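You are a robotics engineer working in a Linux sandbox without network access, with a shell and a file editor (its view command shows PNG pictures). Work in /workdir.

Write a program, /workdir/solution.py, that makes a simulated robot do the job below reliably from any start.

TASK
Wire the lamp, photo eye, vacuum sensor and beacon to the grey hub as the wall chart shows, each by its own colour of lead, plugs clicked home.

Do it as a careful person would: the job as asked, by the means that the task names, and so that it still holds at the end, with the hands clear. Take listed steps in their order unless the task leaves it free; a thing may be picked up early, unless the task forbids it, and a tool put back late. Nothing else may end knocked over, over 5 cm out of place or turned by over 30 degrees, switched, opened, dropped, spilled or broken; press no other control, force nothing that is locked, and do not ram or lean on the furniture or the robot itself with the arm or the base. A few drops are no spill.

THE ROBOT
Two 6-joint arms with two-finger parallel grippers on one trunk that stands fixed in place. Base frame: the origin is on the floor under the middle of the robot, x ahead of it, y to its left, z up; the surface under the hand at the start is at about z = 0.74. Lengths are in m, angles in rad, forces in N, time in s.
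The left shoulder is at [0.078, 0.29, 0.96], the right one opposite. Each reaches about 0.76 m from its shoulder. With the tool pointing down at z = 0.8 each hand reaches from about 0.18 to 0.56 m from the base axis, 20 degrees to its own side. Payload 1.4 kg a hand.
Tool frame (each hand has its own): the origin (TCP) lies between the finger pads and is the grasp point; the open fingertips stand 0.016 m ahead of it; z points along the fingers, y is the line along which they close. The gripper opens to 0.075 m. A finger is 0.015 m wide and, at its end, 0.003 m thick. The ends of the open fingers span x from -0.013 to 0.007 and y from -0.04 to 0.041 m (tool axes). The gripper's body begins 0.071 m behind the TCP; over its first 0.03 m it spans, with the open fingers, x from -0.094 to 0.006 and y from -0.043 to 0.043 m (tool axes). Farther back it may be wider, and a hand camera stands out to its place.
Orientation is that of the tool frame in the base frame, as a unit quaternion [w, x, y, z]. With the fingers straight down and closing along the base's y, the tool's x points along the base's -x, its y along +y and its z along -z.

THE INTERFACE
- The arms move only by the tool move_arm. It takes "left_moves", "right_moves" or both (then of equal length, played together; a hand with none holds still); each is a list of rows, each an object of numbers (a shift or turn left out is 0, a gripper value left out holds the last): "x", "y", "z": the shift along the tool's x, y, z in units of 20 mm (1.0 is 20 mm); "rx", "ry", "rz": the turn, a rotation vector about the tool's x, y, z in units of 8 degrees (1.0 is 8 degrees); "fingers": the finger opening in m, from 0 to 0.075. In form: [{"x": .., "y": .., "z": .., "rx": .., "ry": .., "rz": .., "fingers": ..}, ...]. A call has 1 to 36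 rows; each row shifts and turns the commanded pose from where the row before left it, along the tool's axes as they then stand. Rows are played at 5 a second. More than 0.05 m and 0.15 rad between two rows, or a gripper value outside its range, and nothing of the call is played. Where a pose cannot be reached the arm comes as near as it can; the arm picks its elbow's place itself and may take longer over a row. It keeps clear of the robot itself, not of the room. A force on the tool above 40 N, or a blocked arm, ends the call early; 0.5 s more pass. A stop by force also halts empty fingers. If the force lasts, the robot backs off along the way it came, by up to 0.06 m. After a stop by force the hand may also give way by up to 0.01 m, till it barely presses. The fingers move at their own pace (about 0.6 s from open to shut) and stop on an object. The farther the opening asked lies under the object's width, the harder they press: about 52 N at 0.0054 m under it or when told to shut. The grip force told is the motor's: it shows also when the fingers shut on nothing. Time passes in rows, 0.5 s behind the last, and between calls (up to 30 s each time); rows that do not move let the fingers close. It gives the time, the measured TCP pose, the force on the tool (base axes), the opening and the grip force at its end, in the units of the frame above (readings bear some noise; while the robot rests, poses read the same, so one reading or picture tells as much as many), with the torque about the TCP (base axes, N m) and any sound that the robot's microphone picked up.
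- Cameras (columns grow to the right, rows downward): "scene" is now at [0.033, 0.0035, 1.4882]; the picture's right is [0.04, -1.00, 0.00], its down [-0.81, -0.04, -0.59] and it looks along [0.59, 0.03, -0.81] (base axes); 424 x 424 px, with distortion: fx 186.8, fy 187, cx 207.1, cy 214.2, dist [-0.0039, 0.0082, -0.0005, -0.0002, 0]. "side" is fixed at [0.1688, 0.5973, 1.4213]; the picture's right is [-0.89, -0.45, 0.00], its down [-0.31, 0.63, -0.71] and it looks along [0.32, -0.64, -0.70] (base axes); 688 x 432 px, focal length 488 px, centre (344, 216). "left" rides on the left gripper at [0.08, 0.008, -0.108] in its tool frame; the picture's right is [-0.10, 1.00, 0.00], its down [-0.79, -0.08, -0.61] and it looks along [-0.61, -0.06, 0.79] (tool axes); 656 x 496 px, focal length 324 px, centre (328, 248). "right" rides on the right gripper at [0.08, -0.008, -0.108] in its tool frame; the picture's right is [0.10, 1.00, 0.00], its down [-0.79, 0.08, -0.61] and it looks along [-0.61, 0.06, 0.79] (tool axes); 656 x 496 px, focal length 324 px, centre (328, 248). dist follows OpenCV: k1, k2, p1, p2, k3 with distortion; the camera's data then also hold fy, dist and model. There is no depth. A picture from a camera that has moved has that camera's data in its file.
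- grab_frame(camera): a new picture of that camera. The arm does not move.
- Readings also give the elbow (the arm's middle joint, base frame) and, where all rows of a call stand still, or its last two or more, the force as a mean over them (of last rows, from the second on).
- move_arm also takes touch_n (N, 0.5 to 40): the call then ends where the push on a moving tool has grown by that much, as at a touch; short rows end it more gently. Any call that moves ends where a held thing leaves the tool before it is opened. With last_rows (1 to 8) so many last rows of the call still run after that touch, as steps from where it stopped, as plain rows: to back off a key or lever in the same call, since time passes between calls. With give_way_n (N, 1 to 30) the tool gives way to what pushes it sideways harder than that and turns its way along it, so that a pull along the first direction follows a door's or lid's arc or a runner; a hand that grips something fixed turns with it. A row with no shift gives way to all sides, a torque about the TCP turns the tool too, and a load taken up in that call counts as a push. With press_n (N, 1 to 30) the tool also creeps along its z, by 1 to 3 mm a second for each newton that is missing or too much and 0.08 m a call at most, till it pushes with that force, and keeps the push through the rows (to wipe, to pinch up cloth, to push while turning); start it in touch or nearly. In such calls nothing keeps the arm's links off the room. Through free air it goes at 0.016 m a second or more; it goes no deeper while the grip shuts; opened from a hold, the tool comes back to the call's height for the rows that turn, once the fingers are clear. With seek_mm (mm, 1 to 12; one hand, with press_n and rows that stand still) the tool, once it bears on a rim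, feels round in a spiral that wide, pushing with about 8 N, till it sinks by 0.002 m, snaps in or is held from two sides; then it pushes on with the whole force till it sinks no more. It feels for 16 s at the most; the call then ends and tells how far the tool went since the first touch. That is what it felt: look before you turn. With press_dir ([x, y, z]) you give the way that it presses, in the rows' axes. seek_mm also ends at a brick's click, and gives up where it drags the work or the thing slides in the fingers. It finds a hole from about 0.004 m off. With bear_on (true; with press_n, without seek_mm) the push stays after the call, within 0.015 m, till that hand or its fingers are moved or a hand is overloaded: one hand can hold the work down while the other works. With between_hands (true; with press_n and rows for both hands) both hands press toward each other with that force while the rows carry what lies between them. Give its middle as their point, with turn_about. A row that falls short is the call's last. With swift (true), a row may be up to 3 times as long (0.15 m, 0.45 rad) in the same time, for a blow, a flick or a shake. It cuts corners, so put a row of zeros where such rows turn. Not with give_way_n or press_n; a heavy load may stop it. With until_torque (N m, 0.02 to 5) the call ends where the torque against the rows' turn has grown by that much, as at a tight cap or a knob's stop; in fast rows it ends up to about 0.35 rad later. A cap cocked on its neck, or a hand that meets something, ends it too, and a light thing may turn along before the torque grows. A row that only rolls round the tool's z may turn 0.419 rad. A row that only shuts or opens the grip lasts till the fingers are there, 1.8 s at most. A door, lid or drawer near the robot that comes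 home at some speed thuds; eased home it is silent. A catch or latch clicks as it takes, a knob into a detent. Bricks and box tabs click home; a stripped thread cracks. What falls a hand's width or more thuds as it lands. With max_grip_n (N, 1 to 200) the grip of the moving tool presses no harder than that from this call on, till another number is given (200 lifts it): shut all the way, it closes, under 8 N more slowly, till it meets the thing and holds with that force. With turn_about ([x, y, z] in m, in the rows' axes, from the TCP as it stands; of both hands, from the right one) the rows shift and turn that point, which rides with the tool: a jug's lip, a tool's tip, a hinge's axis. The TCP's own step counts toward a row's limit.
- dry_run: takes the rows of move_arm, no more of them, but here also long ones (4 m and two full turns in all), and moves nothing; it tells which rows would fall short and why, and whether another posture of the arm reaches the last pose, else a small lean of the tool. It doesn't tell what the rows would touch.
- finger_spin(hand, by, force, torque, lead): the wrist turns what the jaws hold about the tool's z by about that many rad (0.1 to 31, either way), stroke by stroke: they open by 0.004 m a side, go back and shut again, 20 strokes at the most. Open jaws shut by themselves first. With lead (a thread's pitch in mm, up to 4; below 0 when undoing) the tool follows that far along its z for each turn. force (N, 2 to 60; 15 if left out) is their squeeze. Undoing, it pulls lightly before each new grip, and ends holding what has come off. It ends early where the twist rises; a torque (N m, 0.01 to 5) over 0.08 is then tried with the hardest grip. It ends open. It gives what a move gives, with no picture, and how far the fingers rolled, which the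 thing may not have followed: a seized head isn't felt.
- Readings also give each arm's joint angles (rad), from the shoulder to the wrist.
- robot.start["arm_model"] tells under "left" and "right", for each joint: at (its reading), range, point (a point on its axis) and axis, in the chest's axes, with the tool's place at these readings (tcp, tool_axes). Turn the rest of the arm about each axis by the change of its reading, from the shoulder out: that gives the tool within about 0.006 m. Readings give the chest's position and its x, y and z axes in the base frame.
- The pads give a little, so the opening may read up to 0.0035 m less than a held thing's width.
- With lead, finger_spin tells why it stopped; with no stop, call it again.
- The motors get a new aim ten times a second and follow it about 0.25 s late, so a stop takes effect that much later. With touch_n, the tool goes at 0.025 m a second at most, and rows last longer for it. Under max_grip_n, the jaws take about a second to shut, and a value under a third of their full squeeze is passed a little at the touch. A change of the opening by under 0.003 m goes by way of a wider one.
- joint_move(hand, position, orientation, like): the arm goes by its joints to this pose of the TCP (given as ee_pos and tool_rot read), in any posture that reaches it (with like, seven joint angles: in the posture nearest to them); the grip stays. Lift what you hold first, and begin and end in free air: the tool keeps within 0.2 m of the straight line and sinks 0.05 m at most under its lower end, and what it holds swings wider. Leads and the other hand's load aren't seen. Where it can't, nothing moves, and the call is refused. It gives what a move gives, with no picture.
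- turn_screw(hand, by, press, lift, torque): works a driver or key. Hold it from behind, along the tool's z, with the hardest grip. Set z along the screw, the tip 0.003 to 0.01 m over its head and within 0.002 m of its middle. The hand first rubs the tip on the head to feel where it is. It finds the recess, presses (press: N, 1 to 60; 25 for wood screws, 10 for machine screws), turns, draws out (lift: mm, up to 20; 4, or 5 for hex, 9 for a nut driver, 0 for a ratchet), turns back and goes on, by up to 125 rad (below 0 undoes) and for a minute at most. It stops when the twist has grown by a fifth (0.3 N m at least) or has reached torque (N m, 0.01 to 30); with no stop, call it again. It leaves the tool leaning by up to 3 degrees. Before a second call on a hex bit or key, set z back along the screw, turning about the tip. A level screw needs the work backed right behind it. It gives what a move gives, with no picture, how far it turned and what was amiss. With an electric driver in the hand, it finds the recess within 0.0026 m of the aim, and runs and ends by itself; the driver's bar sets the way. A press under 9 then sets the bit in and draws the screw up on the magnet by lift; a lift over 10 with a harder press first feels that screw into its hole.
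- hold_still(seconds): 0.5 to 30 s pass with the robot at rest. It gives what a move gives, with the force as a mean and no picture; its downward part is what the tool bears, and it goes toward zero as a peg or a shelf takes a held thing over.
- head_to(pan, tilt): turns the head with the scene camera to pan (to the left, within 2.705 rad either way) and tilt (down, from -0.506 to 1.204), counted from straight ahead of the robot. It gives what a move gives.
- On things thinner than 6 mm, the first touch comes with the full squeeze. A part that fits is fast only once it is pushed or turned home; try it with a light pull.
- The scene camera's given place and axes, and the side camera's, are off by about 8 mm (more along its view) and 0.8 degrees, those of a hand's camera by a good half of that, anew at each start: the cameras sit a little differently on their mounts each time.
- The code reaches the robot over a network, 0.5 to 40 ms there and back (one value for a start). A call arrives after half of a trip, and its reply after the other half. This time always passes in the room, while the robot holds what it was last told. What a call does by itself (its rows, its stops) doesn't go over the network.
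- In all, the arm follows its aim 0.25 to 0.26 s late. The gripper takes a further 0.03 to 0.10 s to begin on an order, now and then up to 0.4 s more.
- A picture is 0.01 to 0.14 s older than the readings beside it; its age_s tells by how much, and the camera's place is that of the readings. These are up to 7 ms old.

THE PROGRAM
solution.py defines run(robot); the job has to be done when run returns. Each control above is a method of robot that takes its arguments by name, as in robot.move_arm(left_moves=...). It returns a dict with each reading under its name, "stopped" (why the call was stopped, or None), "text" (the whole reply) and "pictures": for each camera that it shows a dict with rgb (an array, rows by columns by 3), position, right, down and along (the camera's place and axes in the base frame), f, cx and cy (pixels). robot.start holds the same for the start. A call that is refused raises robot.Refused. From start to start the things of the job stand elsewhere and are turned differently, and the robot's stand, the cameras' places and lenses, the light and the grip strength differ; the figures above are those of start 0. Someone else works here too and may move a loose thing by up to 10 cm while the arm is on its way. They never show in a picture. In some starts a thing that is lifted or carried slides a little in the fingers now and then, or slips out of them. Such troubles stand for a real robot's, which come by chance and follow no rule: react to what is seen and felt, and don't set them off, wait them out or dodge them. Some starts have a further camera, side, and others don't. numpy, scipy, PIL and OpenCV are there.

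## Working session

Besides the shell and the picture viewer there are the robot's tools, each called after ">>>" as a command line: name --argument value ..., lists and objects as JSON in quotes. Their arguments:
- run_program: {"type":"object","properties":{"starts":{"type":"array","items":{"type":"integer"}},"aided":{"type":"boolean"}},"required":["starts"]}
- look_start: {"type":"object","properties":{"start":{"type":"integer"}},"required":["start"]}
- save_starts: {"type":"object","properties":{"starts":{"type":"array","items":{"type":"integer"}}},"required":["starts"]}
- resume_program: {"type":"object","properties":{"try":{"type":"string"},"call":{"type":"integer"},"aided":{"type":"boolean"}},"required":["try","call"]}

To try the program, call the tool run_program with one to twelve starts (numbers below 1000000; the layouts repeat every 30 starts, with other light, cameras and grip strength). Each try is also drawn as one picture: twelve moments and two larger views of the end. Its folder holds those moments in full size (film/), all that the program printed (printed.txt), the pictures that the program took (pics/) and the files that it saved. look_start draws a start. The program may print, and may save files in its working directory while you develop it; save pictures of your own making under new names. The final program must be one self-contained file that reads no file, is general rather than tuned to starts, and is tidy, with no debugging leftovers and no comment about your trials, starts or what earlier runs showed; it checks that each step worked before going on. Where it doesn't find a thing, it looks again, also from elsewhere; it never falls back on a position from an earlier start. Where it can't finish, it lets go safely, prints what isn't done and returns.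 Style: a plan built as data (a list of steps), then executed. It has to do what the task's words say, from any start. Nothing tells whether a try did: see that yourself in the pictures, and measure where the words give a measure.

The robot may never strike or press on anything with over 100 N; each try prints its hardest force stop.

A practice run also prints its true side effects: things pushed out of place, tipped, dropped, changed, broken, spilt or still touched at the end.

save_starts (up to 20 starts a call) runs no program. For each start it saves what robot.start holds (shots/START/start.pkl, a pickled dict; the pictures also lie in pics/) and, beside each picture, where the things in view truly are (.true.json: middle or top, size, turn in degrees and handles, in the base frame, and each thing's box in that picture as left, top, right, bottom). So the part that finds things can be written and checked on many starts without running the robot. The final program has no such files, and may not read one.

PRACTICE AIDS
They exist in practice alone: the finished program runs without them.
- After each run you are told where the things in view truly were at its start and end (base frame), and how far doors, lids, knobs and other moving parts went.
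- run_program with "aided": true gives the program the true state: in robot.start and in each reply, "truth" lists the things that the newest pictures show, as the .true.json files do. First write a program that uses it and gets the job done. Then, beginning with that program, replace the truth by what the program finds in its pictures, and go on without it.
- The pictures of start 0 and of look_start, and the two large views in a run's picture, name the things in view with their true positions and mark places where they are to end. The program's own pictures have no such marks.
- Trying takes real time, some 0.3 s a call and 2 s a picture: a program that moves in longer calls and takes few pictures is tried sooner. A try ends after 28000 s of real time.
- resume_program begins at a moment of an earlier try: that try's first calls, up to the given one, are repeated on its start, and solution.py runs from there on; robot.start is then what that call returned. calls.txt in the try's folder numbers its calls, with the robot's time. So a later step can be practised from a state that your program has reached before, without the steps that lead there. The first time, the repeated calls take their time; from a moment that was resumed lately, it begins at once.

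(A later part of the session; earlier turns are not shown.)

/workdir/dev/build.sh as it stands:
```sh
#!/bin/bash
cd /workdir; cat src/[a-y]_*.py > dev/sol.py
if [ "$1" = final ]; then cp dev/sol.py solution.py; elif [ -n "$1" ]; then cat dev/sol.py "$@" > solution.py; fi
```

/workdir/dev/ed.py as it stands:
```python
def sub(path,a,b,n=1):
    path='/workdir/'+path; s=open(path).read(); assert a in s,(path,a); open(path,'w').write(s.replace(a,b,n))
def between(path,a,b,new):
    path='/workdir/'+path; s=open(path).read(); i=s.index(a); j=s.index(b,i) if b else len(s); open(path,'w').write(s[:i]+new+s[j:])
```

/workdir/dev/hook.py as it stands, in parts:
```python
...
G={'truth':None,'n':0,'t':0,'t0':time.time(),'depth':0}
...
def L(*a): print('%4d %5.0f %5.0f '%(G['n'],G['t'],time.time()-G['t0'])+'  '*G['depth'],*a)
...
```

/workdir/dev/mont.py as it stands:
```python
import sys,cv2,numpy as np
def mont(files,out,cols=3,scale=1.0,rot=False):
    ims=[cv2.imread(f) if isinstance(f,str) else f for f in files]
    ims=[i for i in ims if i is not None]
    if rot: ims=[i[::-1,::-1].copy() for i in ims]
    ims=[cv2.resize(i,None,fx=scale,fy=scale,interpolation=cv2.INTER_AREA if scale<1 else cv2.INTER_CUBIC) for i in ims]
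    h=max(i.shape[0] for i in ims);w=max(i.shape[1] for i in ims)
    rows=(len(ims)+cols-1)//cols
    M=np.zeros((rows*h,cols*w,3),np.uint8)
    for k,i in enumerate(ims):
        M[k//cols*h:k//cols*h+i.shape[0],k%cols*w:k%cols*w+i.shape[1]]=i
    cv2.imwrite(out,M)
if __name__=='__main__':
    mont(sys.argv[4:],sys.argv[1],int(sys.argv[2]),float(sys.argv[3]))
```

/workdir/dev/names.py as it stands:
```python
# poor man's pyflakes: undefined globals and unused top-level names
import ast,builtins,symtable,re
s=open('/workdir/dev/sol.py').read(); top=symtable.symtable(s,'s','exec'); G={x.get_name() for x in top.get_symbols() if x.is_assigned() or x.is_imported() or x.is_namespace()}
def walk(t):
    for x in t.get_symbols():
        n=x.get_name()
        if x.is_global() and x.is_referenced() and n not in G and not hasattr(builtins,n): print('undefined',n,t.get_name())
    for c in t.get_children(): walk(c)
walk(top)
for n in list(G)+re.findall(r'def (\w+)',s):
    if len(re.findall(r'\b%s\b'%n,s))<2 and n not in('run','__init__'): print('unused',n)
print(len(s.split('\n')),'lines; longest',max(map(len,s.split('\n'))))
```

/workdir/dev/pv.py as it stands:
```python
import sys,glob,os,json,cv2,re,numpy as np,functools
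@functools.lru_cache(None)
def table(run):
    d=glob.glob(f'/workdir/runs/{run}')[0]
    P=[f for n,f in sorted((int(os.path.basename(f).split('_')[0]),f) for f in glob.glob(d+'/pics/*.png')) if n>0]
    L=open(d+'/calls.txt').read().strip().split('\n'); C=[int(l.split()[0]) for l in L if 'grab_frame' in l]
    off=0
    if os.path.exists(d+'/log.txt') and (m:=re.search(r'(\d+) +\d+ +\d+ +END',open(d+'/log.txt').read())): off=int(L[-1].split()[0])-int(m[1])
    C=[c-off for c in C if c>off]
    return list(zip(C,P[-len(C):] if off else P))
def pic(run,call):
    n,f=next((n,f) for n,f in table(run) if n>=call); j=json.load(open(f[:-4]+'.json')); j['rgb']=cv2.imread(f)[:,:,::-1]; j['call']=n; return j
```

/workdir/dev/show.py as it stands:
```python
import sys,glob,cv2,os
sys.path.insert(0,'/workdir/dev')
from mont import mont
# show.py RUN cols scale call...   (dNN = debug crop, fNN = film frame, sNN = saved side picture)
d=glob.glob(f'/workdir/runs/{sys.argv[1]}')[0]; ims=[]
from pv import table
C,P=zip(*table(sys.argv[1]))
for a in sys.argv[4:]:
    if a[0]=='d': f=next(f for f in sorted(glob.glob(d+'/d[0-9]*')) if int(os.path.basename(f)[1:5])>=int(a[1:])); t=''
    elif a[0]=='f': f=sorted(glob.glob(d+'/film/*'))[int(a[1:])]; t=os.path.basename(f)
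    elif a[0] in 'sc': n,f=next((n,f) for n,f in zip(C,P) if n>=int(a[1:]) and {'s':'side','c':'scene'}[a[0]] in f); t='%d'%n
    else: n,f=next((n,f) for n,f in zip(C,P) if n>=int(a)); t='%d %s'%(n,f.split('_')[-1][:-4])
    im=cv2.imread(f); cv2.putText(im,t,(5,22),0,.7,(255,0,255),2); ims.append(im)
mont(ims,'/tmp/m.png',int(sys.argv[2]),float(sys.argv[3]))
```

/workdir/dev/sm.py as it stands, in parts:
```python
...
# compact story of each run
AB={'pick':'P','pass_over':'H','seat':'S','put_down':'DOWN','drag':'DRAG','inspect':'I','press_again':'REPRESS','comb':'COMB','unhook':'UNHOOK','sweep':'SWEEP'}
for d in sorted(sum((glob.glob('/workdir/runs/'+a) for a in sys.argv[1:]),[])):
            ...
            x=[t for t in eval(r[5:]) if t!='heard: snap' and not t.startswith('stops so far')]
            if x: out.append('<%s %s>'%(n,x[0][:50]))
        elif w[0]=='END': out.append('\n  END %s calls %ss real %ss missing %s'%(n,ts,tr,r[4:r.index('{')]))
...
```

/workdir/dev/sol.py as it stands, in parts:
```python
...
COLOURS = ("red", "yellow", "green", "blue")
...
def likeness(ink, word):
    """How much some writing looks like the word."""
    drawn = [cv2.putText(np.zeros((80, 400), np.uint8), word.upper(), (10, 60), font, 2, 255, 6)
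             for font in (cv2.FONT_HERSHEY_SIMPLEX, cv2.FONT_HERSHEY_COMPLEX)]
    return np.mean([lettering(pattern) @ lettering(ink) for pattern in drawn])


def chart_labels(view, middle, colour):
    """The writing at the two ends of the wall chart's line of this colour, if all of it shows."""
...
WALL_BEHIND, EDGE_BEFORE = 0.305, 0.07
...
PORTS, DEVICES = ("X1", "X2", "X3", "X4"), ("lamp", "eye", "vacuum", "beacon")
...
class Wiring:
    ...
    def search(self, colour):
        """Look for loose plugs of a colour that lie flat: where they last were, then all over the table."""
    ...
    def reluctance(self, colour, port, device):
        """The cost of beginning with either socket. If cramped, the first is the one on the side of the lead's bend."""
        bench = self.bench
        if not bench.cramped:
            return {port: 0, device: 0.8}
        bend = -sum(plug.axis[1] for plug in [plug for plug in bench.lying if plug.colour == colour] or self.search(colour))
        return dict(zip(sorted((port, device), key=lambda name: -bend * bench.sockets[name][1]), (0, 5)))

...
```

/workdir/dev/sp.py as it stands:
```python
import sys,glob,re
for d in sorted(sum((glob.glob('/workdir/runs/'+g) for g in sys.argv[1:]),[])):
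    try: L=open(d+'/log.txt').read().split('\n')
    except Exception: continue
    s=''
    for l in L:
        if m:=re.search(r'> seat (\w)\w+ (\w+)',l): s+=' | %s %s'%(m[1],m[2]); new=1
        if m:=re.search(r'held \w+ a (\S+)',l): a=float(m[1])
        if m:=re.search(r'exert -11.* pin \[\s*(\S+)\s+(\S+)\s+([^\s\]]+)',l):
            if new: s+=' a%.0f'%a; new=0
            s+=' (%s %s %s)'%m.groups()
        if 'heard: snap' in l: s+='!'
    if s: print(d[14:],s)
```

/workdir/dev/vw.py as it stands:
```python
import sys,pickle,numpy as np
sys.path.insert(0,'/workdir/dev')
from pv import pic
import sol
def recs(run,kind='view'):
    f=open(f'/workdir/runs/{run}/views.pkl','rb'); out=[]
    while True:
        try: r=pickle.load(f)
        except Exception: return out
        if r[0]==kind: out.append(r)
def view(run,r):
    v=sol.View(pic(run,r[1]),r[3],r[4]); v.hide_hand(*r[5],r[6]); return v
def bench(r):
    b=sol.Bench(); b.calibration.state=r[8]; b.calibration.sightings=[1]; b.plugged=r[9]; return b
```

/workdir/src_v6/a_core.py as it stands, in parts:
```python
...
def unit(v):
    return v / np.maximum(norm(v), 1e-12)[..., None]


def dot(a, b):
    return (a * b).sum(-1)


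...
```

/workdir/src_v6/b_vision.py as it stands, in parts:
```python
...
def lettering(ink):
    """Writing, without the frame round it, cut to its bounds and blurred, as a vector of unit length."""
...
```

>>> run_program --starts '[41]'

```text
start 41: the program ran to its end; ended at 133 s after 88 calls; force stops 0; side effects: none; picture: runs/034_start41/film.png
truly, at the start (base frame, m): yellow lead middle [0.332, -0.144, 0.745]; yellow plug middle [0.307, -0.012, 0.747], turned 13.0 degrees; yellow plug middle [0.267, -0.032, 0.747], turned 50.0 degrees; red lead middle [0.348, 0.199, 0.744]; red plug middle [0.325, 0.068, 0.747], turned -15.0 degrees; red plug middle [0.289, 0.077, 0.747], turned -22.0 degrees; green lead middle [0.412, 0.319, 0.743]; green plug middle [0.437, 0.184, 0.747], turned 170.0 degrees; green plug middle [0.401, 0.188, 0.748], turned -22.0 degrees; blue lead middle [0.394, -0.042, 0.742]; blue plug middle [0.444, 0.083, 0.747], turned -43.0 degrees; blue plug middle [0.403, 0.094, 0.747], turned -157.0 degrees
truly, at the end (base frame, m): yellow lead middle [0.332, -0.144, 0.745]; yellow plug middle [0.307, -0.012, 0.747], turned 13.0 degrees; yellow plug middle [0.267, -0.032, 0.747], turned 50.0 degrees; red lead middle [0.348, 0.199, 0.744]; red plug middle [0.325, 0.068, 0.747], turned -15.0 degrees; red plug middle [0.289, 0.077, 0.747], turned -22.0 degrees; green lead middle [0.412, 0.319, 0.743]; green plug middle [0.437, 0.184, 0.747], turned 170.0 degrees; green plug middle [0.401, 0.188, 0.748], turned -22.0 degrees; blue lead middle [0.394, -0.042, 0.742]; blue plug middle [0.444, 0.083, 0.747], turned -43.0 degrees; blue plug middle [0.403, 0.094, 0.747], turned -157.0 degrees
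```

```bash
cd /workdir; python3 dev/sm.py '034*' | sed 's/ hand out of reach, approached as far as the a\?/OOR/g'; cd dev; python3 sy.py '034*'; python3 sp.py '034*'; grep -h "anchor\|rub" ../runs/034*/log.txt | cut -c1-100
```

```text
034_start41 !57:[not finished: wall chart cannot be read] 
  END 88 calls 133s real 98s missing [] 
034_start41
```

```bash
cd /workdir; dev/lg.sh 034_start41 0 90 250; sed -n '/^def lettering/,$p' src/b_vision.py; sed -n '/^class View/,/^def sample/p' src/b_vision.py; cd dev; python3 show.py 034_start41 3 0.65 58 60 63 65 68 70 73 75 78
```

```text
0   > find_row
6   > calibrate right
13   mount [-5.4 -4. 1.6] share 0.81
31   cal [-0.9 0.3 0.3 3.2 -1.6 -0.5] [0.05 0.05 0.63 1.05 0.66] [-0.1 0.3 0.8] [-0.24 -0.09 -0.01] hub [0.2092 0.0698 0.7723] [5, 5, 6, 5, 4, 5, 3, 1, 5, 5, 5]
31   > calibrate left
39   mount [ 3. -2.3 -10.6] share 0.87
57   cal [-0.7 -0.1 0.7 3.3 -1.5 1.3] [0.08 0.13 0.69 1.36 0.22] [-0.4 -0.1 0.1] [ 0.01 -0.17 -0.01] hub [0.204 0.0668 0.7726] [5, 5, 6, 5, 4, 5, 3, 1, 5, 5, 5, 8, 4, 3, 4, 5, 5, 5, 5, 2]
57   > read_chart
not   wall chart cannot be read
88   END [] {}
88   cal [-0.7 -0.1 0.7 3.3 -1.5 1.3] [0.08 0.13 0.69 1.36 0.22] [-0.4 -0.1 0.1] [ 0.01 -0.17 -0.01] hub [0.204 0.0668 0.7726] [5, 5, 6, 5, 4, 5, 3, 1, 5, 5, 5, 8, 4, 3, 4, 5, 5, 5, 5, 2]
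88   cal [-0.5 -0.6 1. 3. -1.7 -1.2] [0.11 0.09 0.54 1.65 0.95] [-0.6 0.5 0.1] [-0.3 -0.1 -0.01] hub [0.204 0.0668 0.7726] [5, 5, 6, 5, 4, 5, 3, 1, 5, 5, 5, 8, 4, 3, 4, 5, 5, 5, 5, 2]
88   [[ -0.5 -0.2 -0.2 -0. 0. 0.1 0.5 0.5]
[   74.7 24.9 -24.9 -74.7 -189.2 -306.7]
[   -0.1 -0. 0. 0. 4.4 -1.8]]
def lettering(ink):
    """Writing, without the frame round it, cut to its bounds and blurred, as a vector of unit length."""
    _, parts, bounds, _ = cv2.connectedComponentsWithStats(np.uint8(ink > 0.5 * ink.max()))
    letters = np.isin(parts, np.flatnonzero((bounds[:, 3] > 10) & (bounds[:, 3] < 0.85 * len(ink))))
    x, y, width, height = cv2.boundingRect(np.uint8(letters))
    pattern = cv2.resize(np.float32(ink[y:y + height + 1, x:x + width + 1]), (96, 24), interpolation=cv2.INTER_AREA)
    pattern = cv2.GaussianBlur(pattern, (0, 0), 1.5).ravel()
    return unit(pattern - pattern.mean())


def likeness(ink, word):
    """How much some writing looks like the word."""
    drawn = [cv2.putText(np.zeros((80, 400), np.uint8), word.upper(), (10, 60), font, 2, 255, 6)
             for font in (cv2.FONT_HERSHEY_SIMPLEX, cv2.FONT_HERSHEY_COMPLEX)]
    return np.mean([lettering(pattern) @ lettering(ink) for pattern in drawn])


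def chart_labels(view, middle, colour):
    """The writing at the two ends of the wall chart's line of this colour, if all of it shows."""
    rise, left = np.mgrid[0.2:-0.2:-0.001, 0.3:-0.3:-0.001]
    wall = middle + np.stack([0 * left, left, rise], -1)
    tinted = np.uint8(sample(view.mask[colour], view.project(wall), 0))
    count, parts = cv2.connectedComponents(cv2.morphologyEx(tinted, cv2.MORPH_OPEN, np.ones((3, 21))))
    for line in (wall[parts == k] for k in range(1, count)):
        along = np.linalg.eigh(np.cov(line.T))[1][:, -1]
        along, length = -along * np.sign(along[1]), np.ptp(line @ along)
        down = np.linspace(-0.11, 0.11, 38)[:, None, None] * np.cross([1, 0, 0], along)
        labels = [view.project(line.mean(0) + length * (down + np.arange(start, end, 0.006)[:, None] * along))
                  for start, end in ((-0.87, -0.53), (0.53, 1.29))]
        if 0.14 < length < 0.2 and abs(along[2]) < 0.15 and all(sample(view.free, label, 0).all() for label in labels):
            inks = [sample(view.shade["dark"], label) for label in labels]
            yield [np.maximum(ink - np.percentile(ink, 20), 0) for ink in inks]


def read_words(labels, words):
    """Tell which of the words each label is, from some pictures of each; None unless that is clear."""
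    scores = [{word: np.mean([likeness(ink, word) for ink in inks]) for word in words} for inks in labels]
    readings = sorted((sum(map(dict.get, scores, order)), order) for order in itertools.permutations(words))
    return readings[-1][1] if readings[-1][0] > readings[-2][0] + 0.1 else None
class View:
    """A hand camera's picture, with its place and axes; the grey gripper in it sets the white balance."""

    def __init__(self, picture, place, axes):
        rgb = np.asarray(picture["rgb"], np.float32)
        grey = rgb[-len(rgb) // 9:, rgb.shape[1] // 3:-rgb.shape[1] // 3].mean((0, 1)) + 1
        self.rgb = np.ascontiguousarray(np.minimum(rgb * np.clip(grey.mean() / grey, 0.85, 1.2), 255), np.uint8)
        self.focal, self.middle = picture["f"], np.array([picture["cx"], picture["cy"]]) - 0.5
        self.place, self.axes = place, axes
        self.free = np.ones(self.rgb.shape[:2], np.uint8)
        self.tool = None
        r, g, b = np.moveaxis(self.rgb.astype(np.float32), 2, 0)
        self.shade = {"dark": -(r + g + b) / 3, "white": np.minimum(r, np.minimum(g, 1.2 * b)), "red": r - 1.25 * g,
                      "yellow": np.minimum(r, g) - 1.35 * b, "green": g - np.maximum(r, b), "blue": b - 1.1 * g}
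        hsv = cv2.cvtColor(cv2.GaussianBlur(self.rgb, (0, 0), 0.8), cv2.COLOR_RGB2HSV)
        hue, saturation, value = np.moveaxis(hsv.astype(np.int16), 2, 0)
        self.mask = {}
        for colour, (middle, reach, least) in HUES.items():
            tint = saturation * ((abs((hue - middle + 90) % 180 - 90) < reach) & (value > 25))
            over_gleams = cv2.morphologyEx(np.uint8(tint > least), cv2.MORPH_CLOSE, np.ones((9, 9)))
            self.mask[colour] = over_gleams & (tint > 0.6 * least)

    def project(self, points):
        local = (points - self.place) @ self.axes
        return local[..., :2] / np.maximum(local[..., 2:], 1e-3) * self.focal + self.middle

    def ray(self, pixels):
        flat = (pixels - self.middle) / self.focal
        return unit(np.concatenate([flat, np.ones_like(flat[..., :1])], -1) @ self.axes.T)

    def on_level(self, pixels, z):
        ray = self.ray(pixels)
        return self.place + ray * (z - self.place[2]) / np.minimum(ray[..., 2:], -1e-3)

    def scale(self, points):
        """Pixels to the metre at these points."""
        return self.focal / np.maximum((points - self.place) @ self.axes[:, 2], 1e-3)

    def shows(self, points):
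        return sample(self.free, self.project(points), 0) > 0

    def hide(self, corners):
        hull = cv2.convexHull(np.round(self.project(corners)).astype(np.int32))
        cv2.fillConvexPoly(self.free, hull, 0)
        cv2.polylines(self.free, [hull], True, 0, 3)

    def hide_hand(self, p, R, width):
        self.tool = (p, R)
        tip = np.vstack([FINGER_OUTLINE[1:6], FINGER_ROOT[:1]])
        root = np.vstack([FINGER_OUTLINE[[0, 1, 5, 6]], FINGER_ROOT])
        for part, side in itertools.product((tip, root), (1, -1)):
            self.hide(p + (part + [0, width / 2, 0]) * [1, side, 1] @ R.T)
        self.hide(p + np.transpose(grid([0.008, -0.09], [-0.052, 0.052], [-0.056, -0.1])) @ R.T)

    def normals(self, points, tangents):
        pixels = self.project(points)
        step = unit(self.project(points + 1e-4 * tangents) - pixels)
        return pixels, step[..., ::-1] * [-1, 1]


def sample(image, pixels, order=1):
```

View /tmp/m.png

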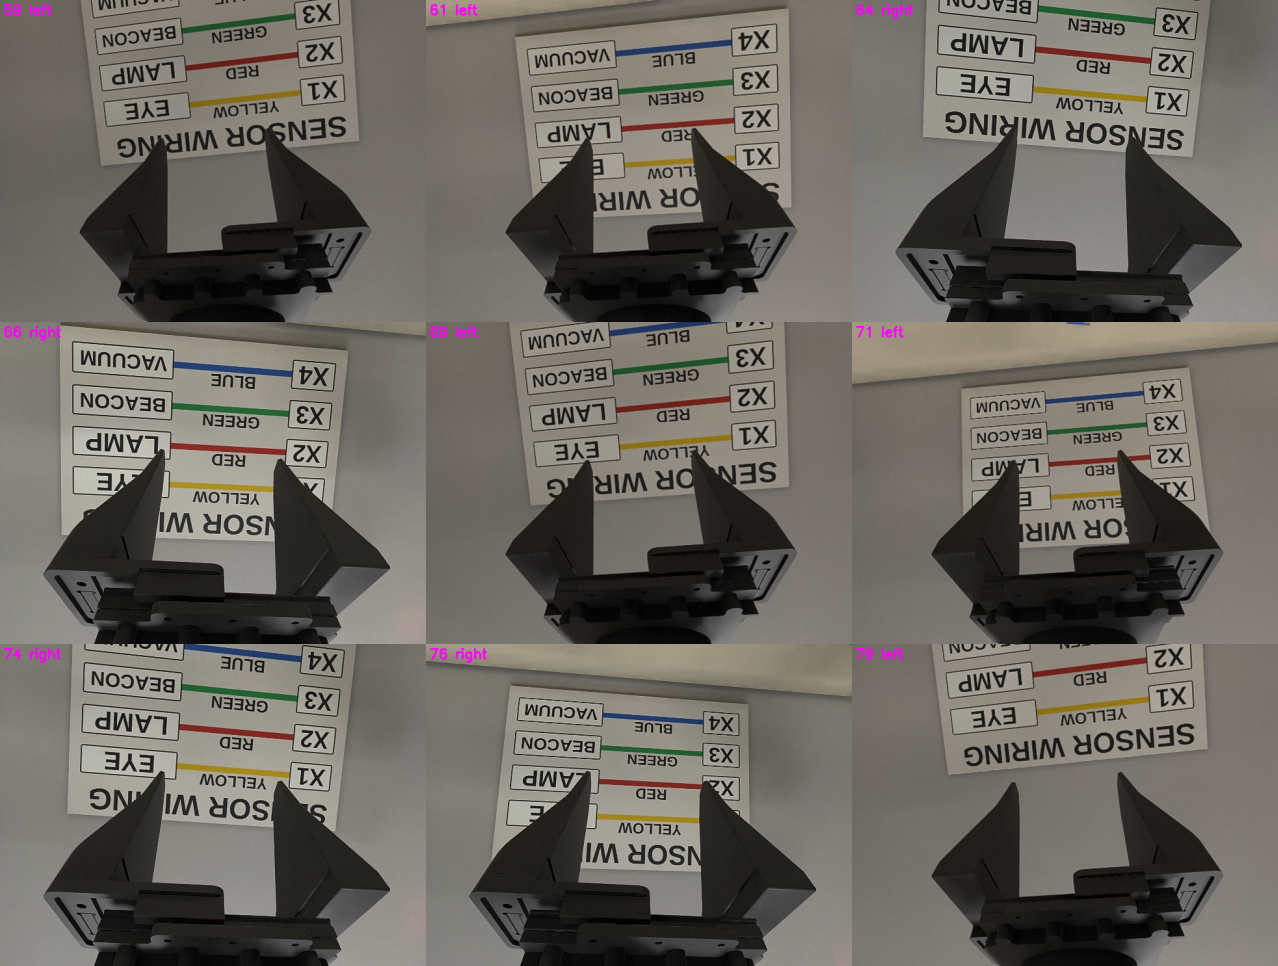

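```bash
cd /workdir/dev; cat > ch.py <<'EOF'
from vw import *
from sol import *
import re,glob
from mont import mont
ims=[]
for run in sum((sorted(glob.glob(a,root_dir='../runs')) for a in sys.argv[1:]),[]):
    T=open(f'../runs/{run}/log.txt').read(); m=re.search(r'(\d+) .*> read_chart',T)
    if not m: continue
    a=int(m[1]); m=re.search(r'(\d+) .* chart \{',T); b=int(m[1]) if m else 999
    labels={c:[] for c in COLOURS}
    for r in recs(run):
        if a<r[1]<=b:
            v=view(run,r); h=bench(r).hub
            for c in COLOURS: labels[c]+=chart_labels(v,np.array([h[0]+WALL_BEHIND,h[1],.93]),c)
    s='%s %s '%(run,[len(x) for x in labels.values()])
    if all(labels.values()):
        for end,words in enumerate((PORTS,DEVICES)):
            S=np.array([[np.mean([likeness(p[end],w) for p in P]) for w in words] for P in labels.values()])
            R=sorted((S[range(4),o].sum(),o) for o in itertools.permutations(range(4)))
            s+=' %s %.2f margin %.2f'%(R[-1][1],R[-1][0],R[-1][0]-R[-2][0])
            if len(sys.argv)==2: print(S.round(2))
    print(s)
    for P in labels.values():
        for p in P: ims.append(cv2.cvtColor(np.uint8(np.hstack([255*i/i.max() for i in p])),cv2.COLOR_GRAY2BGR))
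mont(ims[:48],'/tmp/m.png',6,1)
EOF
python3 ch.py '034*'; python3 ch.py '030*' '032*' '01[78]*' ; python3 ch.py '034*' >/dev/null
```

```text
[[0.25 0.33 0.23 0.1 ]
 [0.53 0.55 0.51 0.58]
 [0.45 0.55 0.63 0.3 ]
 [0.51 0.41 0.49 0.73]]
[[ 0.66 -0.06 -0.16 -0.08]
 [-0.03  0.54 -0.12  0.14]
 [-0.05  0.09  0.04  0.65]
 [ 0.04 -0.16  0.52  0.01]]
034_start41 [6, 4, 8, 6]  (1, 0, 2, 3) 2.22 margin 0.06 (0, 1, 3, 2) 2.36 margin 0.95
030_start61 [3, 2, 3, 2]  (1, 0, 2, 3) 2.50 margin 0.12 (0, 1, 3, 2) 2.88 margin 1.14
030_start70 [1, 1, 1, 1]  (1, 0, 2, 3) 2.85 margin 0.19 (0, 1, 3, 2) 1.93 margin 0.75
032_start59 [1, 1, 1, 1]  (1, 0, 2, 3) 2.88 margin 0.24 (0, 1, 3, 2) 2.85 margin 1.08
017_start34 [1, 1, 1, 1]  (1, 0, 2, 3) 2.83 margin 0.15 (0, 1, 3, 2) 2.12 margin 0.41
018_start47 [1, 1, 2, 1]  (1, 0, 2, 3) 2.73 margin 0.16 (0, 1, 3, 2) 2.52 margin 1.15
018_start58 [2, 1, 1, 1]  (1, 0, 2, 3) 2.32 margin 0.02 (0, 1, 3, 2) 2.92 margin 1.14
```

View /tmp/m.png

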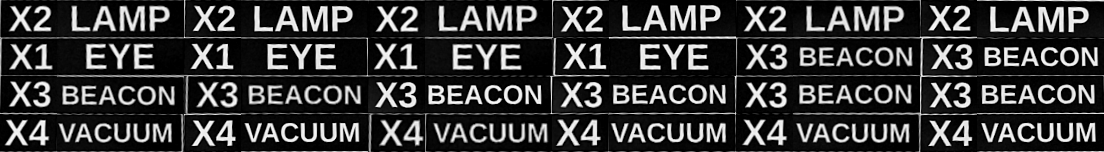

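```bash
cd /workdir/dev; cat > e.py <<'EOF'
from ed import *
V='src/b_vision.py'
sub(V,'''    _, parts, bounds, _ = cv2.connectedComponentsWithStats(np.uint8(ink > 0.5 * ink.max()))
    letters = np.isin(parts, np.flatnonzero((bounds[:, 3] > 10) & (bounds[:, 3] < 0.85 * len(ink))))
''','''    _, parts, bounds, _ = cv2.connectedComponentsWithStats(np.uint8(ink > 0.55 * ink.max()), connectivity=4)
    width, height, area = bounds[:, 2:].T
    letters = np.isin(parts, np.flatnonzero((width > 5) & (10 < height) & (height < 0.85 * len(ink)) & (area > 2.5 * height)
                                            & (area > 0.22 * width * height)))
''')
sub(V,"readings[-2][0] + 0.1 else None","readings[-2][0] + 0.1 / min(map(len, labels)) else None")
EOF
python3 e.py; ./build.sh; python3 ch.py '034*'; python3 ch.py '030*' '032*' '01[78]*'
```

```text
[[0.47 0.79 0.62 0.34]
 [0.53 0.55 0.51 0.58]
 [0.53 0.65 0.73 0.35]
 [0.49 0.41 0.48 0.74]]
[[ 0.63 -0.06 -0.16 -0.08]
 [-0.09  0.74 -0.11  0.19]
 [-0.08  0.12  0.06  0.73]
 [ 0.05 -0.12  0.78  0.08]]
034_start41 [6, 4, 8, 6]  (1, 0, 2, 3) 2.78 margin 0.19 (0, 1, 3, 2) 2.88 margin 1.16
030_start61 [3, 2, 3, 2]  (1, 0, 2, 3) 2.73 margin 0.11 (0, 1, 3, 2) 2.90 margin 1.14
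030_start70 [1, 1, 1, 1]  (1, 0, 2, 3) 2.84 margin 0.19 (0, 1, 3, 2) 2.74 margin 1.09
032_start59 [1, 1, 1, 1]  (1, 0, 2, 3) 2.82 margin 0.16 (0, 1, 3, 2) 2.82 margin 1.08
017_start34 [1, 1, 1, 1]  (1, 0, 2, 3) 2.84 margin 0.15 (0, 1, 3, 2) 2.83 margin 1.11
018_start47 [1, 1, 2, 1]  (1, 0, 2, 3) 2.75 margin 0.16 (0, 1, 3, 2) 2.91 margin 1.15
018_start58 [2, 1, 1, 1]  (1, 0, 2, 3) 2.81 margin 0.20 (0, 1, 3, 2) 2.89 margin 1.14
```

```bash
cd /workdir/dev; cat > e.py <<'EOF'
from ed import *
V='src/b_vision.py'
between(V,'def lettering(ink):','def likeness(','''def lettering(ink):
    """A word and its last letter, each cut to its bounds and blurred, as vectors of unit length."""
    _, parts, bounds, _ = cv2.connectedComponentsWithStats(np.uint8(ink > 0.55 * ink.max()), connectivity=4)
    left, _, width, height, area = bounds.T
    bold = (width > 5) & (area > 2.5 * height) & (area > 0.22 * width * height)
    letters = sorted(np.flatnonzero(bold & (height > 10) & (height < 0.85 * len(ink))), key=left.item)
    patterns = []
    for chosen in (letters, letters[-1:]):
        x, y, across, down = cv2.boundingRect(np.uint8(np.isin(parts, chosen)))
        pattern = cv2.resize(np.float32(ink[y:y + down + 1, x:x + across + 1]), (96, 24), interpolation=cv2.INTER_AREA)
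        patterns.append(cv2.GaussianBlur(pattern, (0, 0), 1.5).ravel() - pattern.mean())
    return unit(np.array(patterns))


''')
sub(V,"[lettering(pattern) @ lettering(ink) for pattern in drawn]","[dot(lettering(pattern), lettering(ink)) for pattern in drawn]")
EOF
python3 e.py; ./build.sh; python3 ch.py '034*'; python3 ch.py '030*' '032*' '01[78]*'; grep -n "^def unit" -A2 ../src/a_core.py
```

```text
[[0.32 0.8  0.53 0.11]
 [0.45 0.39 0.29 0.4 ]
 [0.38 0.6  0.74 0.17]
 [0.36 0.19 0.3  0.74]]
[[ 0.67  0.06 -0.    0.08]
 [ 0.17  0.61 -0.01  0.16]
 [ 0.03  0.04  0.14  0.66]
 [ 0.1  -0.11  0.62  0.11]]
034_start41 [6, 4, 8, 6]  (1, 0, 2, 3) 2.72 margin 0.41 (0, 1, 3, 2) 2.56 margin 1.03
030_start61 [3, 2, 3, 2]  (1, 0, 2, 3) 2.71 margin 0.39 (0, 1, 3, 2) 2.57 margin 1.03
030_start70 [1, 1, 1, 1]  (1, 0, 2, 3) 2.76 margin 0.37 (0, 1, 3, 2) 2.49 margin 1.00
032_start59 [1, 1, 1, 1]  (1, 0, 2, 3) 2.76 margin 0.40 (0, 1, 3, 2) 2.56 margin 1.01
017_start34 [1, 1, 1, 1]  (1, 0, 2, 3) 2.75 margin 0.39 (0, 1, 3, 2) 2.51 margin 1.02
018_start47 [1, 1, 2, 1]  (1, 0, 2, 3) 2.67 margin 0.38 (0, 1, 3, 2) 2.59 margin 1.02
018_start58 [2, 1, 1, 1]  (1, 0, 2, 3) 2.73 margin 0.40 (0, 1, 3, 2) 2.58 margin 1.04
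40:def unit(v):
41-    return v / np.maximum(norm(v), 1e-12)[..., None]
42-
```

```bash
cd /workdir; sed -i 's/readings\[-2\]\[0\] + 0.1 \/ min/readings[-2][0] + 0.2 \/ min/' src/b_vision.py; cat > /tmp/saved.py <<'EOF'
def short(s):
    if not G.get('done'):
        for c in COLOURS: G['col']=c; L('FOUND',c,len(s.search(c)),s.reluctance(c,*s.bench.chart[c]))
    G['done']=1; return []
Wiring.plan_wiring=short; Wiring.stand_clear=lambda s:0
EOF
dev/build.sh dev/hook.py /tmp/saved.py
```

```text
(no output)
```

>>> run_program --starts '[902,908,909,914,916,919,923,927]' --aided true

```text
start 902: the program ran to its end; ended at 133 s after 77 calls; force stops 0; side effects: none; picture: runs/035_start902/film.png
truly, at the start (base frame, m): yellow lead middle [0.433, -0.162, 0.742]; yellow plug middle [0.47, -0.036, 0.747], turned -23.0 degrees; yellow plug middle [0.43, -0.025, 0.747], turned -71.0 degrees; red lead middle [0.461, 0.236, 0.742]; red plug middle [0.48, 0.102, 0.747], turned 159.0 degrees; red plug middle [0.438, 0.103, 0.747], turned 16.0 degrees; green lead middle [0.626, 0.279, 0.742]; green plug middle [0.574, 0.155, 0.747], turned 141.0 degrees; green plug middle [0.538, 0.177, 0.747], turned -9.0 degrees; blue lead middle [0.591, -0.095, 0.742]; blue plug middle [0.627, 0.036, 0.747], turned -19.0 degrees; blue plug middle [0.585, 0.041, 0.747], turned -175.0 degrees
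truly, at the end (base frame, m): yellow lead middle [0.433, -0.162, 0.742]; yellow plug middle [0.47, -0.036, 0.747], turned -23.0 degrees; yellow plug middle [0.43, -0.025, 0.747], turned -71.0 degrees; red lead middle [0.461, 0.236, 0.742]; red plug middle [0.48, 0.102, 0.747], turned 159.0 degrees; red plug middle [0.438, 0.103, 0.747], turned 16.0 degrees; green lead middle [0.626, 0.279, 0.742]; green plug middle [0.574, 0.155, 0.747], turned 141.0 degrees; green plug middle [0.538, 0.177, 0.747], turned -9.0 degrees; blue lead middle [0.591, -0.095, 0.742]; blue plug middle [0.627, 0.036, 0.747], turned -19.0 degrees; blue plug middle [0.585, 0.041, 0.747], turned -175.0 degrees

start 908: the program ran to its end; ended at 144 s after 82 calls; force stops 0; side effects: none; picture: runs/035_start908/film.png
truly, at the start (base frame, m): yellow lead middle [0.414, -0.279, 0.742]; yellow plug middle [0.43, -0.145, 0.747], turned -14.0 degrees; yellow plug middle [0.388, -0.147, 0.747], turned -100.0 degrees; red lead middle [0.452, 0.164, 0.742]; red plug middle [0.43, 0.03, 0.747], turned 129.0 degrees; red plug middle [0.39, 0.044, 0.747], turned 11.0 degrees; green lead middle [0.515, 0.113, 0.742]; green plug middle [0.534, -0.02, 0.747], turned 172.0 degrees; green plug middle [0.493, -0.02, 0.747], turned 21.0 degrees; blue lead middle [0.513, -0.234, 0.742]; blue plug middle [0.54, -0.101, 0.747], turned -15.0 degrees; blue plug middle [0.498, -0.099, 0.747], turned -172.0 degrees
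truly, at the end (base frame, m): yellow lead middle [0.414, -0.279, 0.742]; yellow plug middle [0.43, -0.145, 0.747], turned -14.0 degrees; yellow plug middle [0.388, -0.147, 0.747], turned -100.0 degrees; red lead middle [0.452, 0.164, 0.742]; red plug middle [0.43, 0.03, 0.747], turned 129.0 degrees; red plug middle [0.39, 0.044, 0.747], turned 11.0 degrees; green lead middle [0.515, 0.113, 0.742]; green plug middle [0.534, -0.02, 0.747], turned 172.0 degrees; green plug middle [0.493, -0.02, 0.747], turned 21.0 degrees; blue lead middle [0.513, -0.234, 0.742]; blue plug middle [0.54, -0.101, 0.747], turned -15.0 degrees; blue plug middle [0.498, -0.099, 0.747], turned -172.0 degrees

start 909: the program ran to its end; ended at 146 s after 82 calls; force stops 0; side effects: none; picture: runs/035_start909/film.png
truly, at the start (base frame, m): yellow lead middle [0.387, -0.295, 0.742]; yellow plug middle [0.43, -0.169, 0.747], turned -23.0 degrees; yellow plug middle [0.389, -0.158, 0.747], turned -74.0 degrees; red lead middle [0.431, 0.236, 0.742]; red plug middle [0.422, 0.102, 0.747], turned 134.0 degrees; red plug middle [0.381, 0.111, 0.747], turned 17.0 degrees; green lead middle [0.51, 0.185, 0.742]; green plug middle [0.543, 0.054, 0.747], turned 178.0 degrees; green plug middle [0.501, 0.05, 0.747], turned 27.0 degrees; blue lead middle [0.587, -0.256, 0.742]; blue plug middle [0.552, -0.125, 0.747], turned 11.0 degrees; blue plug middle [0.513, -0.142, 0.747], turned -145.0 degrees
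truly, at the end (base frame, m): yellow lead middle [0.387, -0.295, 0.742]; yellow plug middle [0.43, -0.169, 0.747], turned -23.0 degrees; yellow plug middle [0.389, -0.158, 0.747], turned -74.0 degrees; red lead middle [0.431, 0.236, 0.742]; red plug middle [0.422, 0.102, 0.747], turned 134.0 degrees; red plug middle [0.381, 0.111, 0.747], turned 17.0 degrees; green lead middle [0.51, 0.185, 0.742]; green plug middle [0.543, 0.054, 0.747], turned 178.0 degrees; green plug middle [0.501, 0.05, 0.747], turned 27.0 degrees; blue lead middle [0.587, -0.256, 0.742]; blue plug middle [0.552, -0.125, 0.747], turned 11.0 degrees; blue plug middle [0.513, -0.142, 0.747], turned -145.0 degrees

start 914: the program ran to its end; ended at 125 s after 73 calls; force stops 0; side effects: none; picture: runs/035_start914/film.png
truly, at the start (base frame, m): yellow lead middle [0.453, -0.188, 0.742]; yellow plug middle [0.489, -0.058, 0.747], turned -23.0 degrees; yellow plug middle [0.448, -0.053, 0.747], turned -109.0 degrees; red lead middle [0.467, 0.212, 0.742]; red plug middle [0.47, 0.077, 0.747], turned 139.0 degrees; red plug middle [0.429, 0.082, 0.747], turned 22.0 degrees; green lead middle [0.536, 0.308, 0.742]; green plug middle [0.572, 0.178, 0.747], turned 179.0 degrees; green plug middle [0.53, 0.173, 0.747], turned 28.0 degrees; blue lead middle [0.566, -0.128, 0.742]; blue plug middle [0.577, 0.007, 0.747], turned -9.0 degrees; blue plug middle [0.535, 0.004, 0.747], turned -165.0 degrees
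truly, at the end (base frame, m): yellow lead middle [0.453, -0.188, 0.742]; yellow plug middle [0.489, -0.058, 0.747], turned -23.0 degrees; yellow plug middle [0.448, -0.053, 0.747], turned -109.0 degrees; red lead middle [0.467, 0.212, 0.742]; red plug middle [0.47, 0.077, 0.747], turned 139.0 degrees; red plug middle [0.429, 0.082, 0.747], turned 22.0 degrees; green lead middle [0.536, 0.308, 0.742]; green plug middle [0.572, 0.178, 0.747], turned 179.0 degrees; green plug middle [0.53, 0.173, 0.747], turned 28.0 degrees; blue lead middle [0.566, -0.128, 0.742]; blue plug middle [0.577, 0.007, 0.747], turned -9.0 degrees; blue plug middle [0.535, 0.004, 0.747], turned -165.0 degrees

start 916: the program ran to its end; ended at 138 s after 78 calls; force stops 0; side effects: none; picture: runs/035_start916/film.png
truly, at the start (base frame, m): yellow lead middle [0.383, -0.224, 0.742]; yellow plug middle [0.428, -0.103, 0.747], turned -34.0 degrees; yellow plug middle [0.389, -0.087, 0.747], turned -65.0 degrees; red lead middle [0.427, 0.121, 0.742]; red plug middle [0.434, -0.014, 0.747], turned 154.0 degrees; red plug middle [0.393, -0.01, 0.747], turned 12.0 degrees; green lead middle [0.578, 0.269, 0.742]; green plug middle [0.538, 0.138, 0.747], turned 145.0 degrees; green plug middle [0.503, 0.16, 0.747], turned -23.0 degrees; blue lead middle [0.574, -0.211, 0.742]; blue plug middle [0.535, -0.081, 0.747], turned 12.0 degrees; blue plug middle [0.497, -0.099, 0.747], turned -144.0 degrees
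truly, at the end (base frame, m): yellow lead middle [0.383, -0.224, 0.742]; yellow plug middle [0.428, -0.103, 0.747], turned -34.0 degrees; yellow plug middle [0.389, -0.087, 0.747], turned -65.0 degrees; red lead middle [0.427, 0.121, 0.742]; red plug middle [0.434, -0.014, 0.747], turned 154.0 degrees; red plug middle [0.393, -0.01, 0.747], turned 12.0 degrees; green lead middle [0.578, 0.269, 0.742]; green plug middle [0.538, 0.138, 0.747], turned 145.0 degrees; green plug middle [0.503, 0.16, 0.747], turned -23.0 degrees; blue lead middle [0.574, -0.211, 0.742]; blue plug middle [0.535, -0.081, 0.747], turned 12.0 degrees; blue plug middle [0.497, -0.099, 0.747], turned -144.0 degrees

start 919: the program ran to its end; ended at 128 s after 74 calls; force stops 0; side effects: none; picture: runs/035_start919/film.png
truly, at the start (base frame, m): yellow lead middle [0.432, -0.217, 0.742]; yellow plug middle [0.482, -0.098, 0.747], turned -36.0 degrees; yellow plug middle [0.444, -0.08, 0.747], turned -74.0 degrees; red lead middle [0.465, 0.226, 0.744]; red plug middle [0.481, 0.09, 0.748], turned -115.0 degrees; red plug middle [0.433, 0.096, 0.747], turned 176.0 degrees; green lead middle [0.469, 0.11, 0.742]; green plug middle [0.551, 0.003, 0.747], turned 150.0 degrees; green plug middle [0.514, -0.017, 0.747], turned 58.0 degrees; blue lead middle [0.61, -0.21, 0.742]; blue plug middle [0.599, -0.075, 0.747], turned 1.0 degrees; blue plug middle [0.558, -0.085, 0.747], turned -156.0 degrees
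truly, at the end (base frame, m): yellow lead middle [0.432, -0.217, 0.742]; yellow plug middle [0.482, -0.098, 0.747], turned -36.0 degrees; yellow plug middle [0.444, -0.08, 0.747], turned -74.0 degrees; red lead middle [0.465, 0.226, 0.744]; red plug middle [0.481, 0.09, 0.748], turned -115.0 degrees; red plug middle [0.433, 0.096, 0.747], turned 176.0 degrees; green lead middle [0.469, 0.11, 0.742]; green plug middle [0.551, 0.003, 0.747], turned 150.0 degrees; green plug middle [0.514, -0.017, 0.747], turned 58.0 degrees; blue lead middle [0.61, -0.21, 0.742]; blue plug middle [0.599, -0.075, 0.747], turned 1.0 degrees; blue plug middle [0.558, -0.085, 0.747], turned -156.0 degrees

start 923: the program ran to its end; ended at 127 s after 74 calls; force stops 0; side effects: none; picture: runs/035_start923/film.png
truly, at the start (base frame, m): yellow lead middle [0.421, -0.095, 0.742]; yellow plug middle [0.437, 0.039, 0.747], turned -37.0 degrees; yellow plug middle [0.395, 0.037, 0.747], turned -73.0 degrees; red lead middle [0.444, 0.255, 0.745]; red plug middle [0.427, 0.122, 0.747], turned -12.0 degrees; red plug middle [0.38, 0.142, 0.747], turned 147.0 degrees; green lead middle [0.494, 0.234, 0.744]; green plug middle [0.551, 0.11, 0.747], turned 18.0 degrees; green plug middle [0.509, 0.101, 0.747], turned 15.0 degrees; blue lead middle [0.48, -0.161, 0.742]; blue plug middle [0.522, -0.032, 0.747], turned -19.0 degrees; blue plug middle [0.48, -0.025, 0.747], turned -180.0 degrees
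truly, at the end (base frame, m): yellow lead middle [0.421, -0.095, 0.742]; yellow plug middle [0.437, 0.039, 0.747], turned -37.0 degrees; yellow plug middle [0.395, 0.037, 0.747], turned -73.0 degrees; red lead middle [0.444, 0.255, 0.745]; red plug middle [0.427, 0.122, 0.747], turned -12.0 degrees; red plug middle [0.38, 0.142, 0.747], turned 147.0 degrees; green lead middle [0.494, 0.234, 0.744]; green plug middle [0.551, 0.11, 0.747], turned 18.0 degrees; green plug middle [0.509, 0.101, 0.747], turned 15.0 degrees; blue lead middle [0.48, -0.161, 0.742]; blue plug middle [0.522, -0.032, 0.747], turned -19.0 degrees; blue plug middle [0.48, -0.025, 0.747], turned -180.0 degrees

start 927: the program ran to its end; ended at 105 s after 69 calls; force stops 0; side effects: none; picture: runs/035_start927/film.png
truly, at the start (base frame, m): yellow lead middle [0.386, -0.08, 0.742]; yellow plug middle [0.435, 0.04, 0.747], turned -35.0 degrees; yellow plug middle [0.397, 0.057, 0.747], turned -68.0 degrees; red lead middle [0.436, 0.336, 0.744]; red plug middle [0.421, 0.202, 0.747], turned 168.0 degrees; red plug middle [0.38, 0.213, 0.747], turned 162.0 degrees; green lead middle [0.504, 0.288, 0.742]; green plug middle [0.558, 0.163, 0.747], turned -169.0 degrees; green plug middle [0.517, 0.157, 0.747], turned 14.0 degrees; blue lead middle [0.585, -0.106, 0.742]; blue plug middle [0.554, 0.026, 0.747], turned 9.0 degrees; blue plug middle [0.515, 0.01, 0.747], turned -147.0 degrees
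truly, at the end (base frame, m): yellow lead middle [0.386, -0.08, 0.742]; yellow plug middle [0.435, 0.04, 0.747], turned -35.0 degrees; yellow plug middle [0.397, 0.057, 0.747], turned -68.0 degrees; red lead middle [0.436, 0.336, 0.744]; red plug middle [0.421, 0.202, 0.747], turned 168.0 degrees; red plug middle [0.38, 0.213, 0.747], turned 162.0 degrees; green lead middle [0.504, 0.288, 0.742]; green plug middle [0.558, 0.163, 0.747], turned -169.0 degrees; green plug middle [0.517, 0.157, 0.747], turned 14.0 degrees; blue lead middle [0.585, -0.106, 0.742]; blue plug middle [0.554, 0.026, 0.747], turned 9.0 degrees; blue plug middle [0.515, 0.01, 0.747], turned -147.0 degrees
```

```bash
cd /workdir; for d in runs/035*; do echo $d $(grep -o "share 0...$" $d/log.txt | head -2) $(grep -o "hub \[[^]]*\]" $d/log.txt | sed -n 2p) $(grep -o "FOUND [a-z]* ." $d/log.txt | cut -c7-) $(grep "END" $d/log.txt | cut -c1-18) $(grep -c "setback\|not fin\|Trace" $d/log.txt); done; cd dev; python3 ch.py '035*' x
```

```text
runs/035_start902 share 0.87 share 0.84 hub [0.3668 0.0849 0.7726] red 2 yellow 2 green 2 blue 2 77 133 105 0
runs/035_start908 share 0.87 share 0.91 hub [ 0.3263 -0.0396 0.7715] red 2 yellow 2 green 2 blue 2 82 144 113 0
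runs/035_start909 share 0.86 share 0.83 hub [ 0.3218 -0.0321 0.7714] red 2 yellow 2 green 2 blue 2 82 146 113 0
runs/035_start914 share 0.85 share 0.86 hub [0.3713 0.0713 0.7714] red 2 yellow 2 green 2 blue 2 73 125 100 0
runs/035_start916 share 0.91 share 0.85 hub [0.3228 0.0151 0.7723] red 2 yellow 2 green 2 blue 2 78 138 106 0
runs/035_start919 share 0.88 share 0.89 hub [ 0.3648 -0.037 0.7713] red 2 yellow 2 green 2 blue 2 74 128 99 0
runs/035_start923 share 0.84 share 0.90 hub [0.3235 0.0769 0.7708] red 2 yellow 2 green 2 blue 2 74 127 103 0
runs/035_start927 share 0.85 share 0.85 hub [0.325 0.0866 0.7723] red 2 yellow 2 green 2 blue 2 69 105 91 0
035_start902 [1, 1, 1, 1]  (1, 0, 2, 3) 2.69 margin 0.39 (0, 1, 3, 2) 2.53 margin 0.98
035_start908 [1, 1, 2, 1]  (1, 0, 2, 3) 2.73 margin 0.41 (0, 1, 3, 2) 2.55 margin 1.01
035_start909 [2, 1, 2, 1]  (1, 0, 2, 3) 2.81 margin 0.43 (0, 1, 3, 2) 2.55 margin 1.01
035_start914 [1, 1, 1, 1]  (1, 0, 2, 3) 2.71 margin 0.38 (0, 1, 3, 2) 2.57 margin 1.03
035_start916 [2, 1, 2, 1]  (1, 0, 2, 3) 2.75 margin 0.39 (0, 1, 3, 2) 2.60 margin 1.05
035_start919 [1, 1, 2, 1]  (1, 0, 2, 3) 2.73 margin 0.38 (0, 1, 3, 2) 2.53 margin 1.00
035_start923 [1, 1, 1, 1]  (1, 0, 2, 3) 2.75 margin 0.39 (0, 1, 3, 2) 2.58 margin 1.07
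035_start927 [2, 1, 1, 1]  (1, 0, 2, 3) 2.76 margin 0.39 (0, 1, 3, 2) 2.53 margin 0.96
```

```bash
cd /workdir; cat > dev/batch.sh <<'EOF'
#!/bin/bash
cd /workdir; cat > /tmp/saved.py <<EOT
LAUNCH=$(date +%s)
_run2=run
def run(robot):
    L('clock',round(time.time()-LAUNCH))
    if not 3300<time.time()-LAUNCH<40000: _run2(robot)
EOT
dev/build.sh dev/hook.py /tmp/saved.py; python3 dev/names.py; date
EOF
chmod +x dev/batch.sh; sed -i "s/x\[0\]\[:50\]/re.sub(' hand out of reach.*',' OOR',x[0])[:50]/; s/'sweep':'SWEEP'/'swing_away':'SWING','tidy':'T'/" dev/sm.py; dev/batch.sh
```

```text
1878 lines; longest 129
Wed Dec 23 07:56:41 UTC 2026
```

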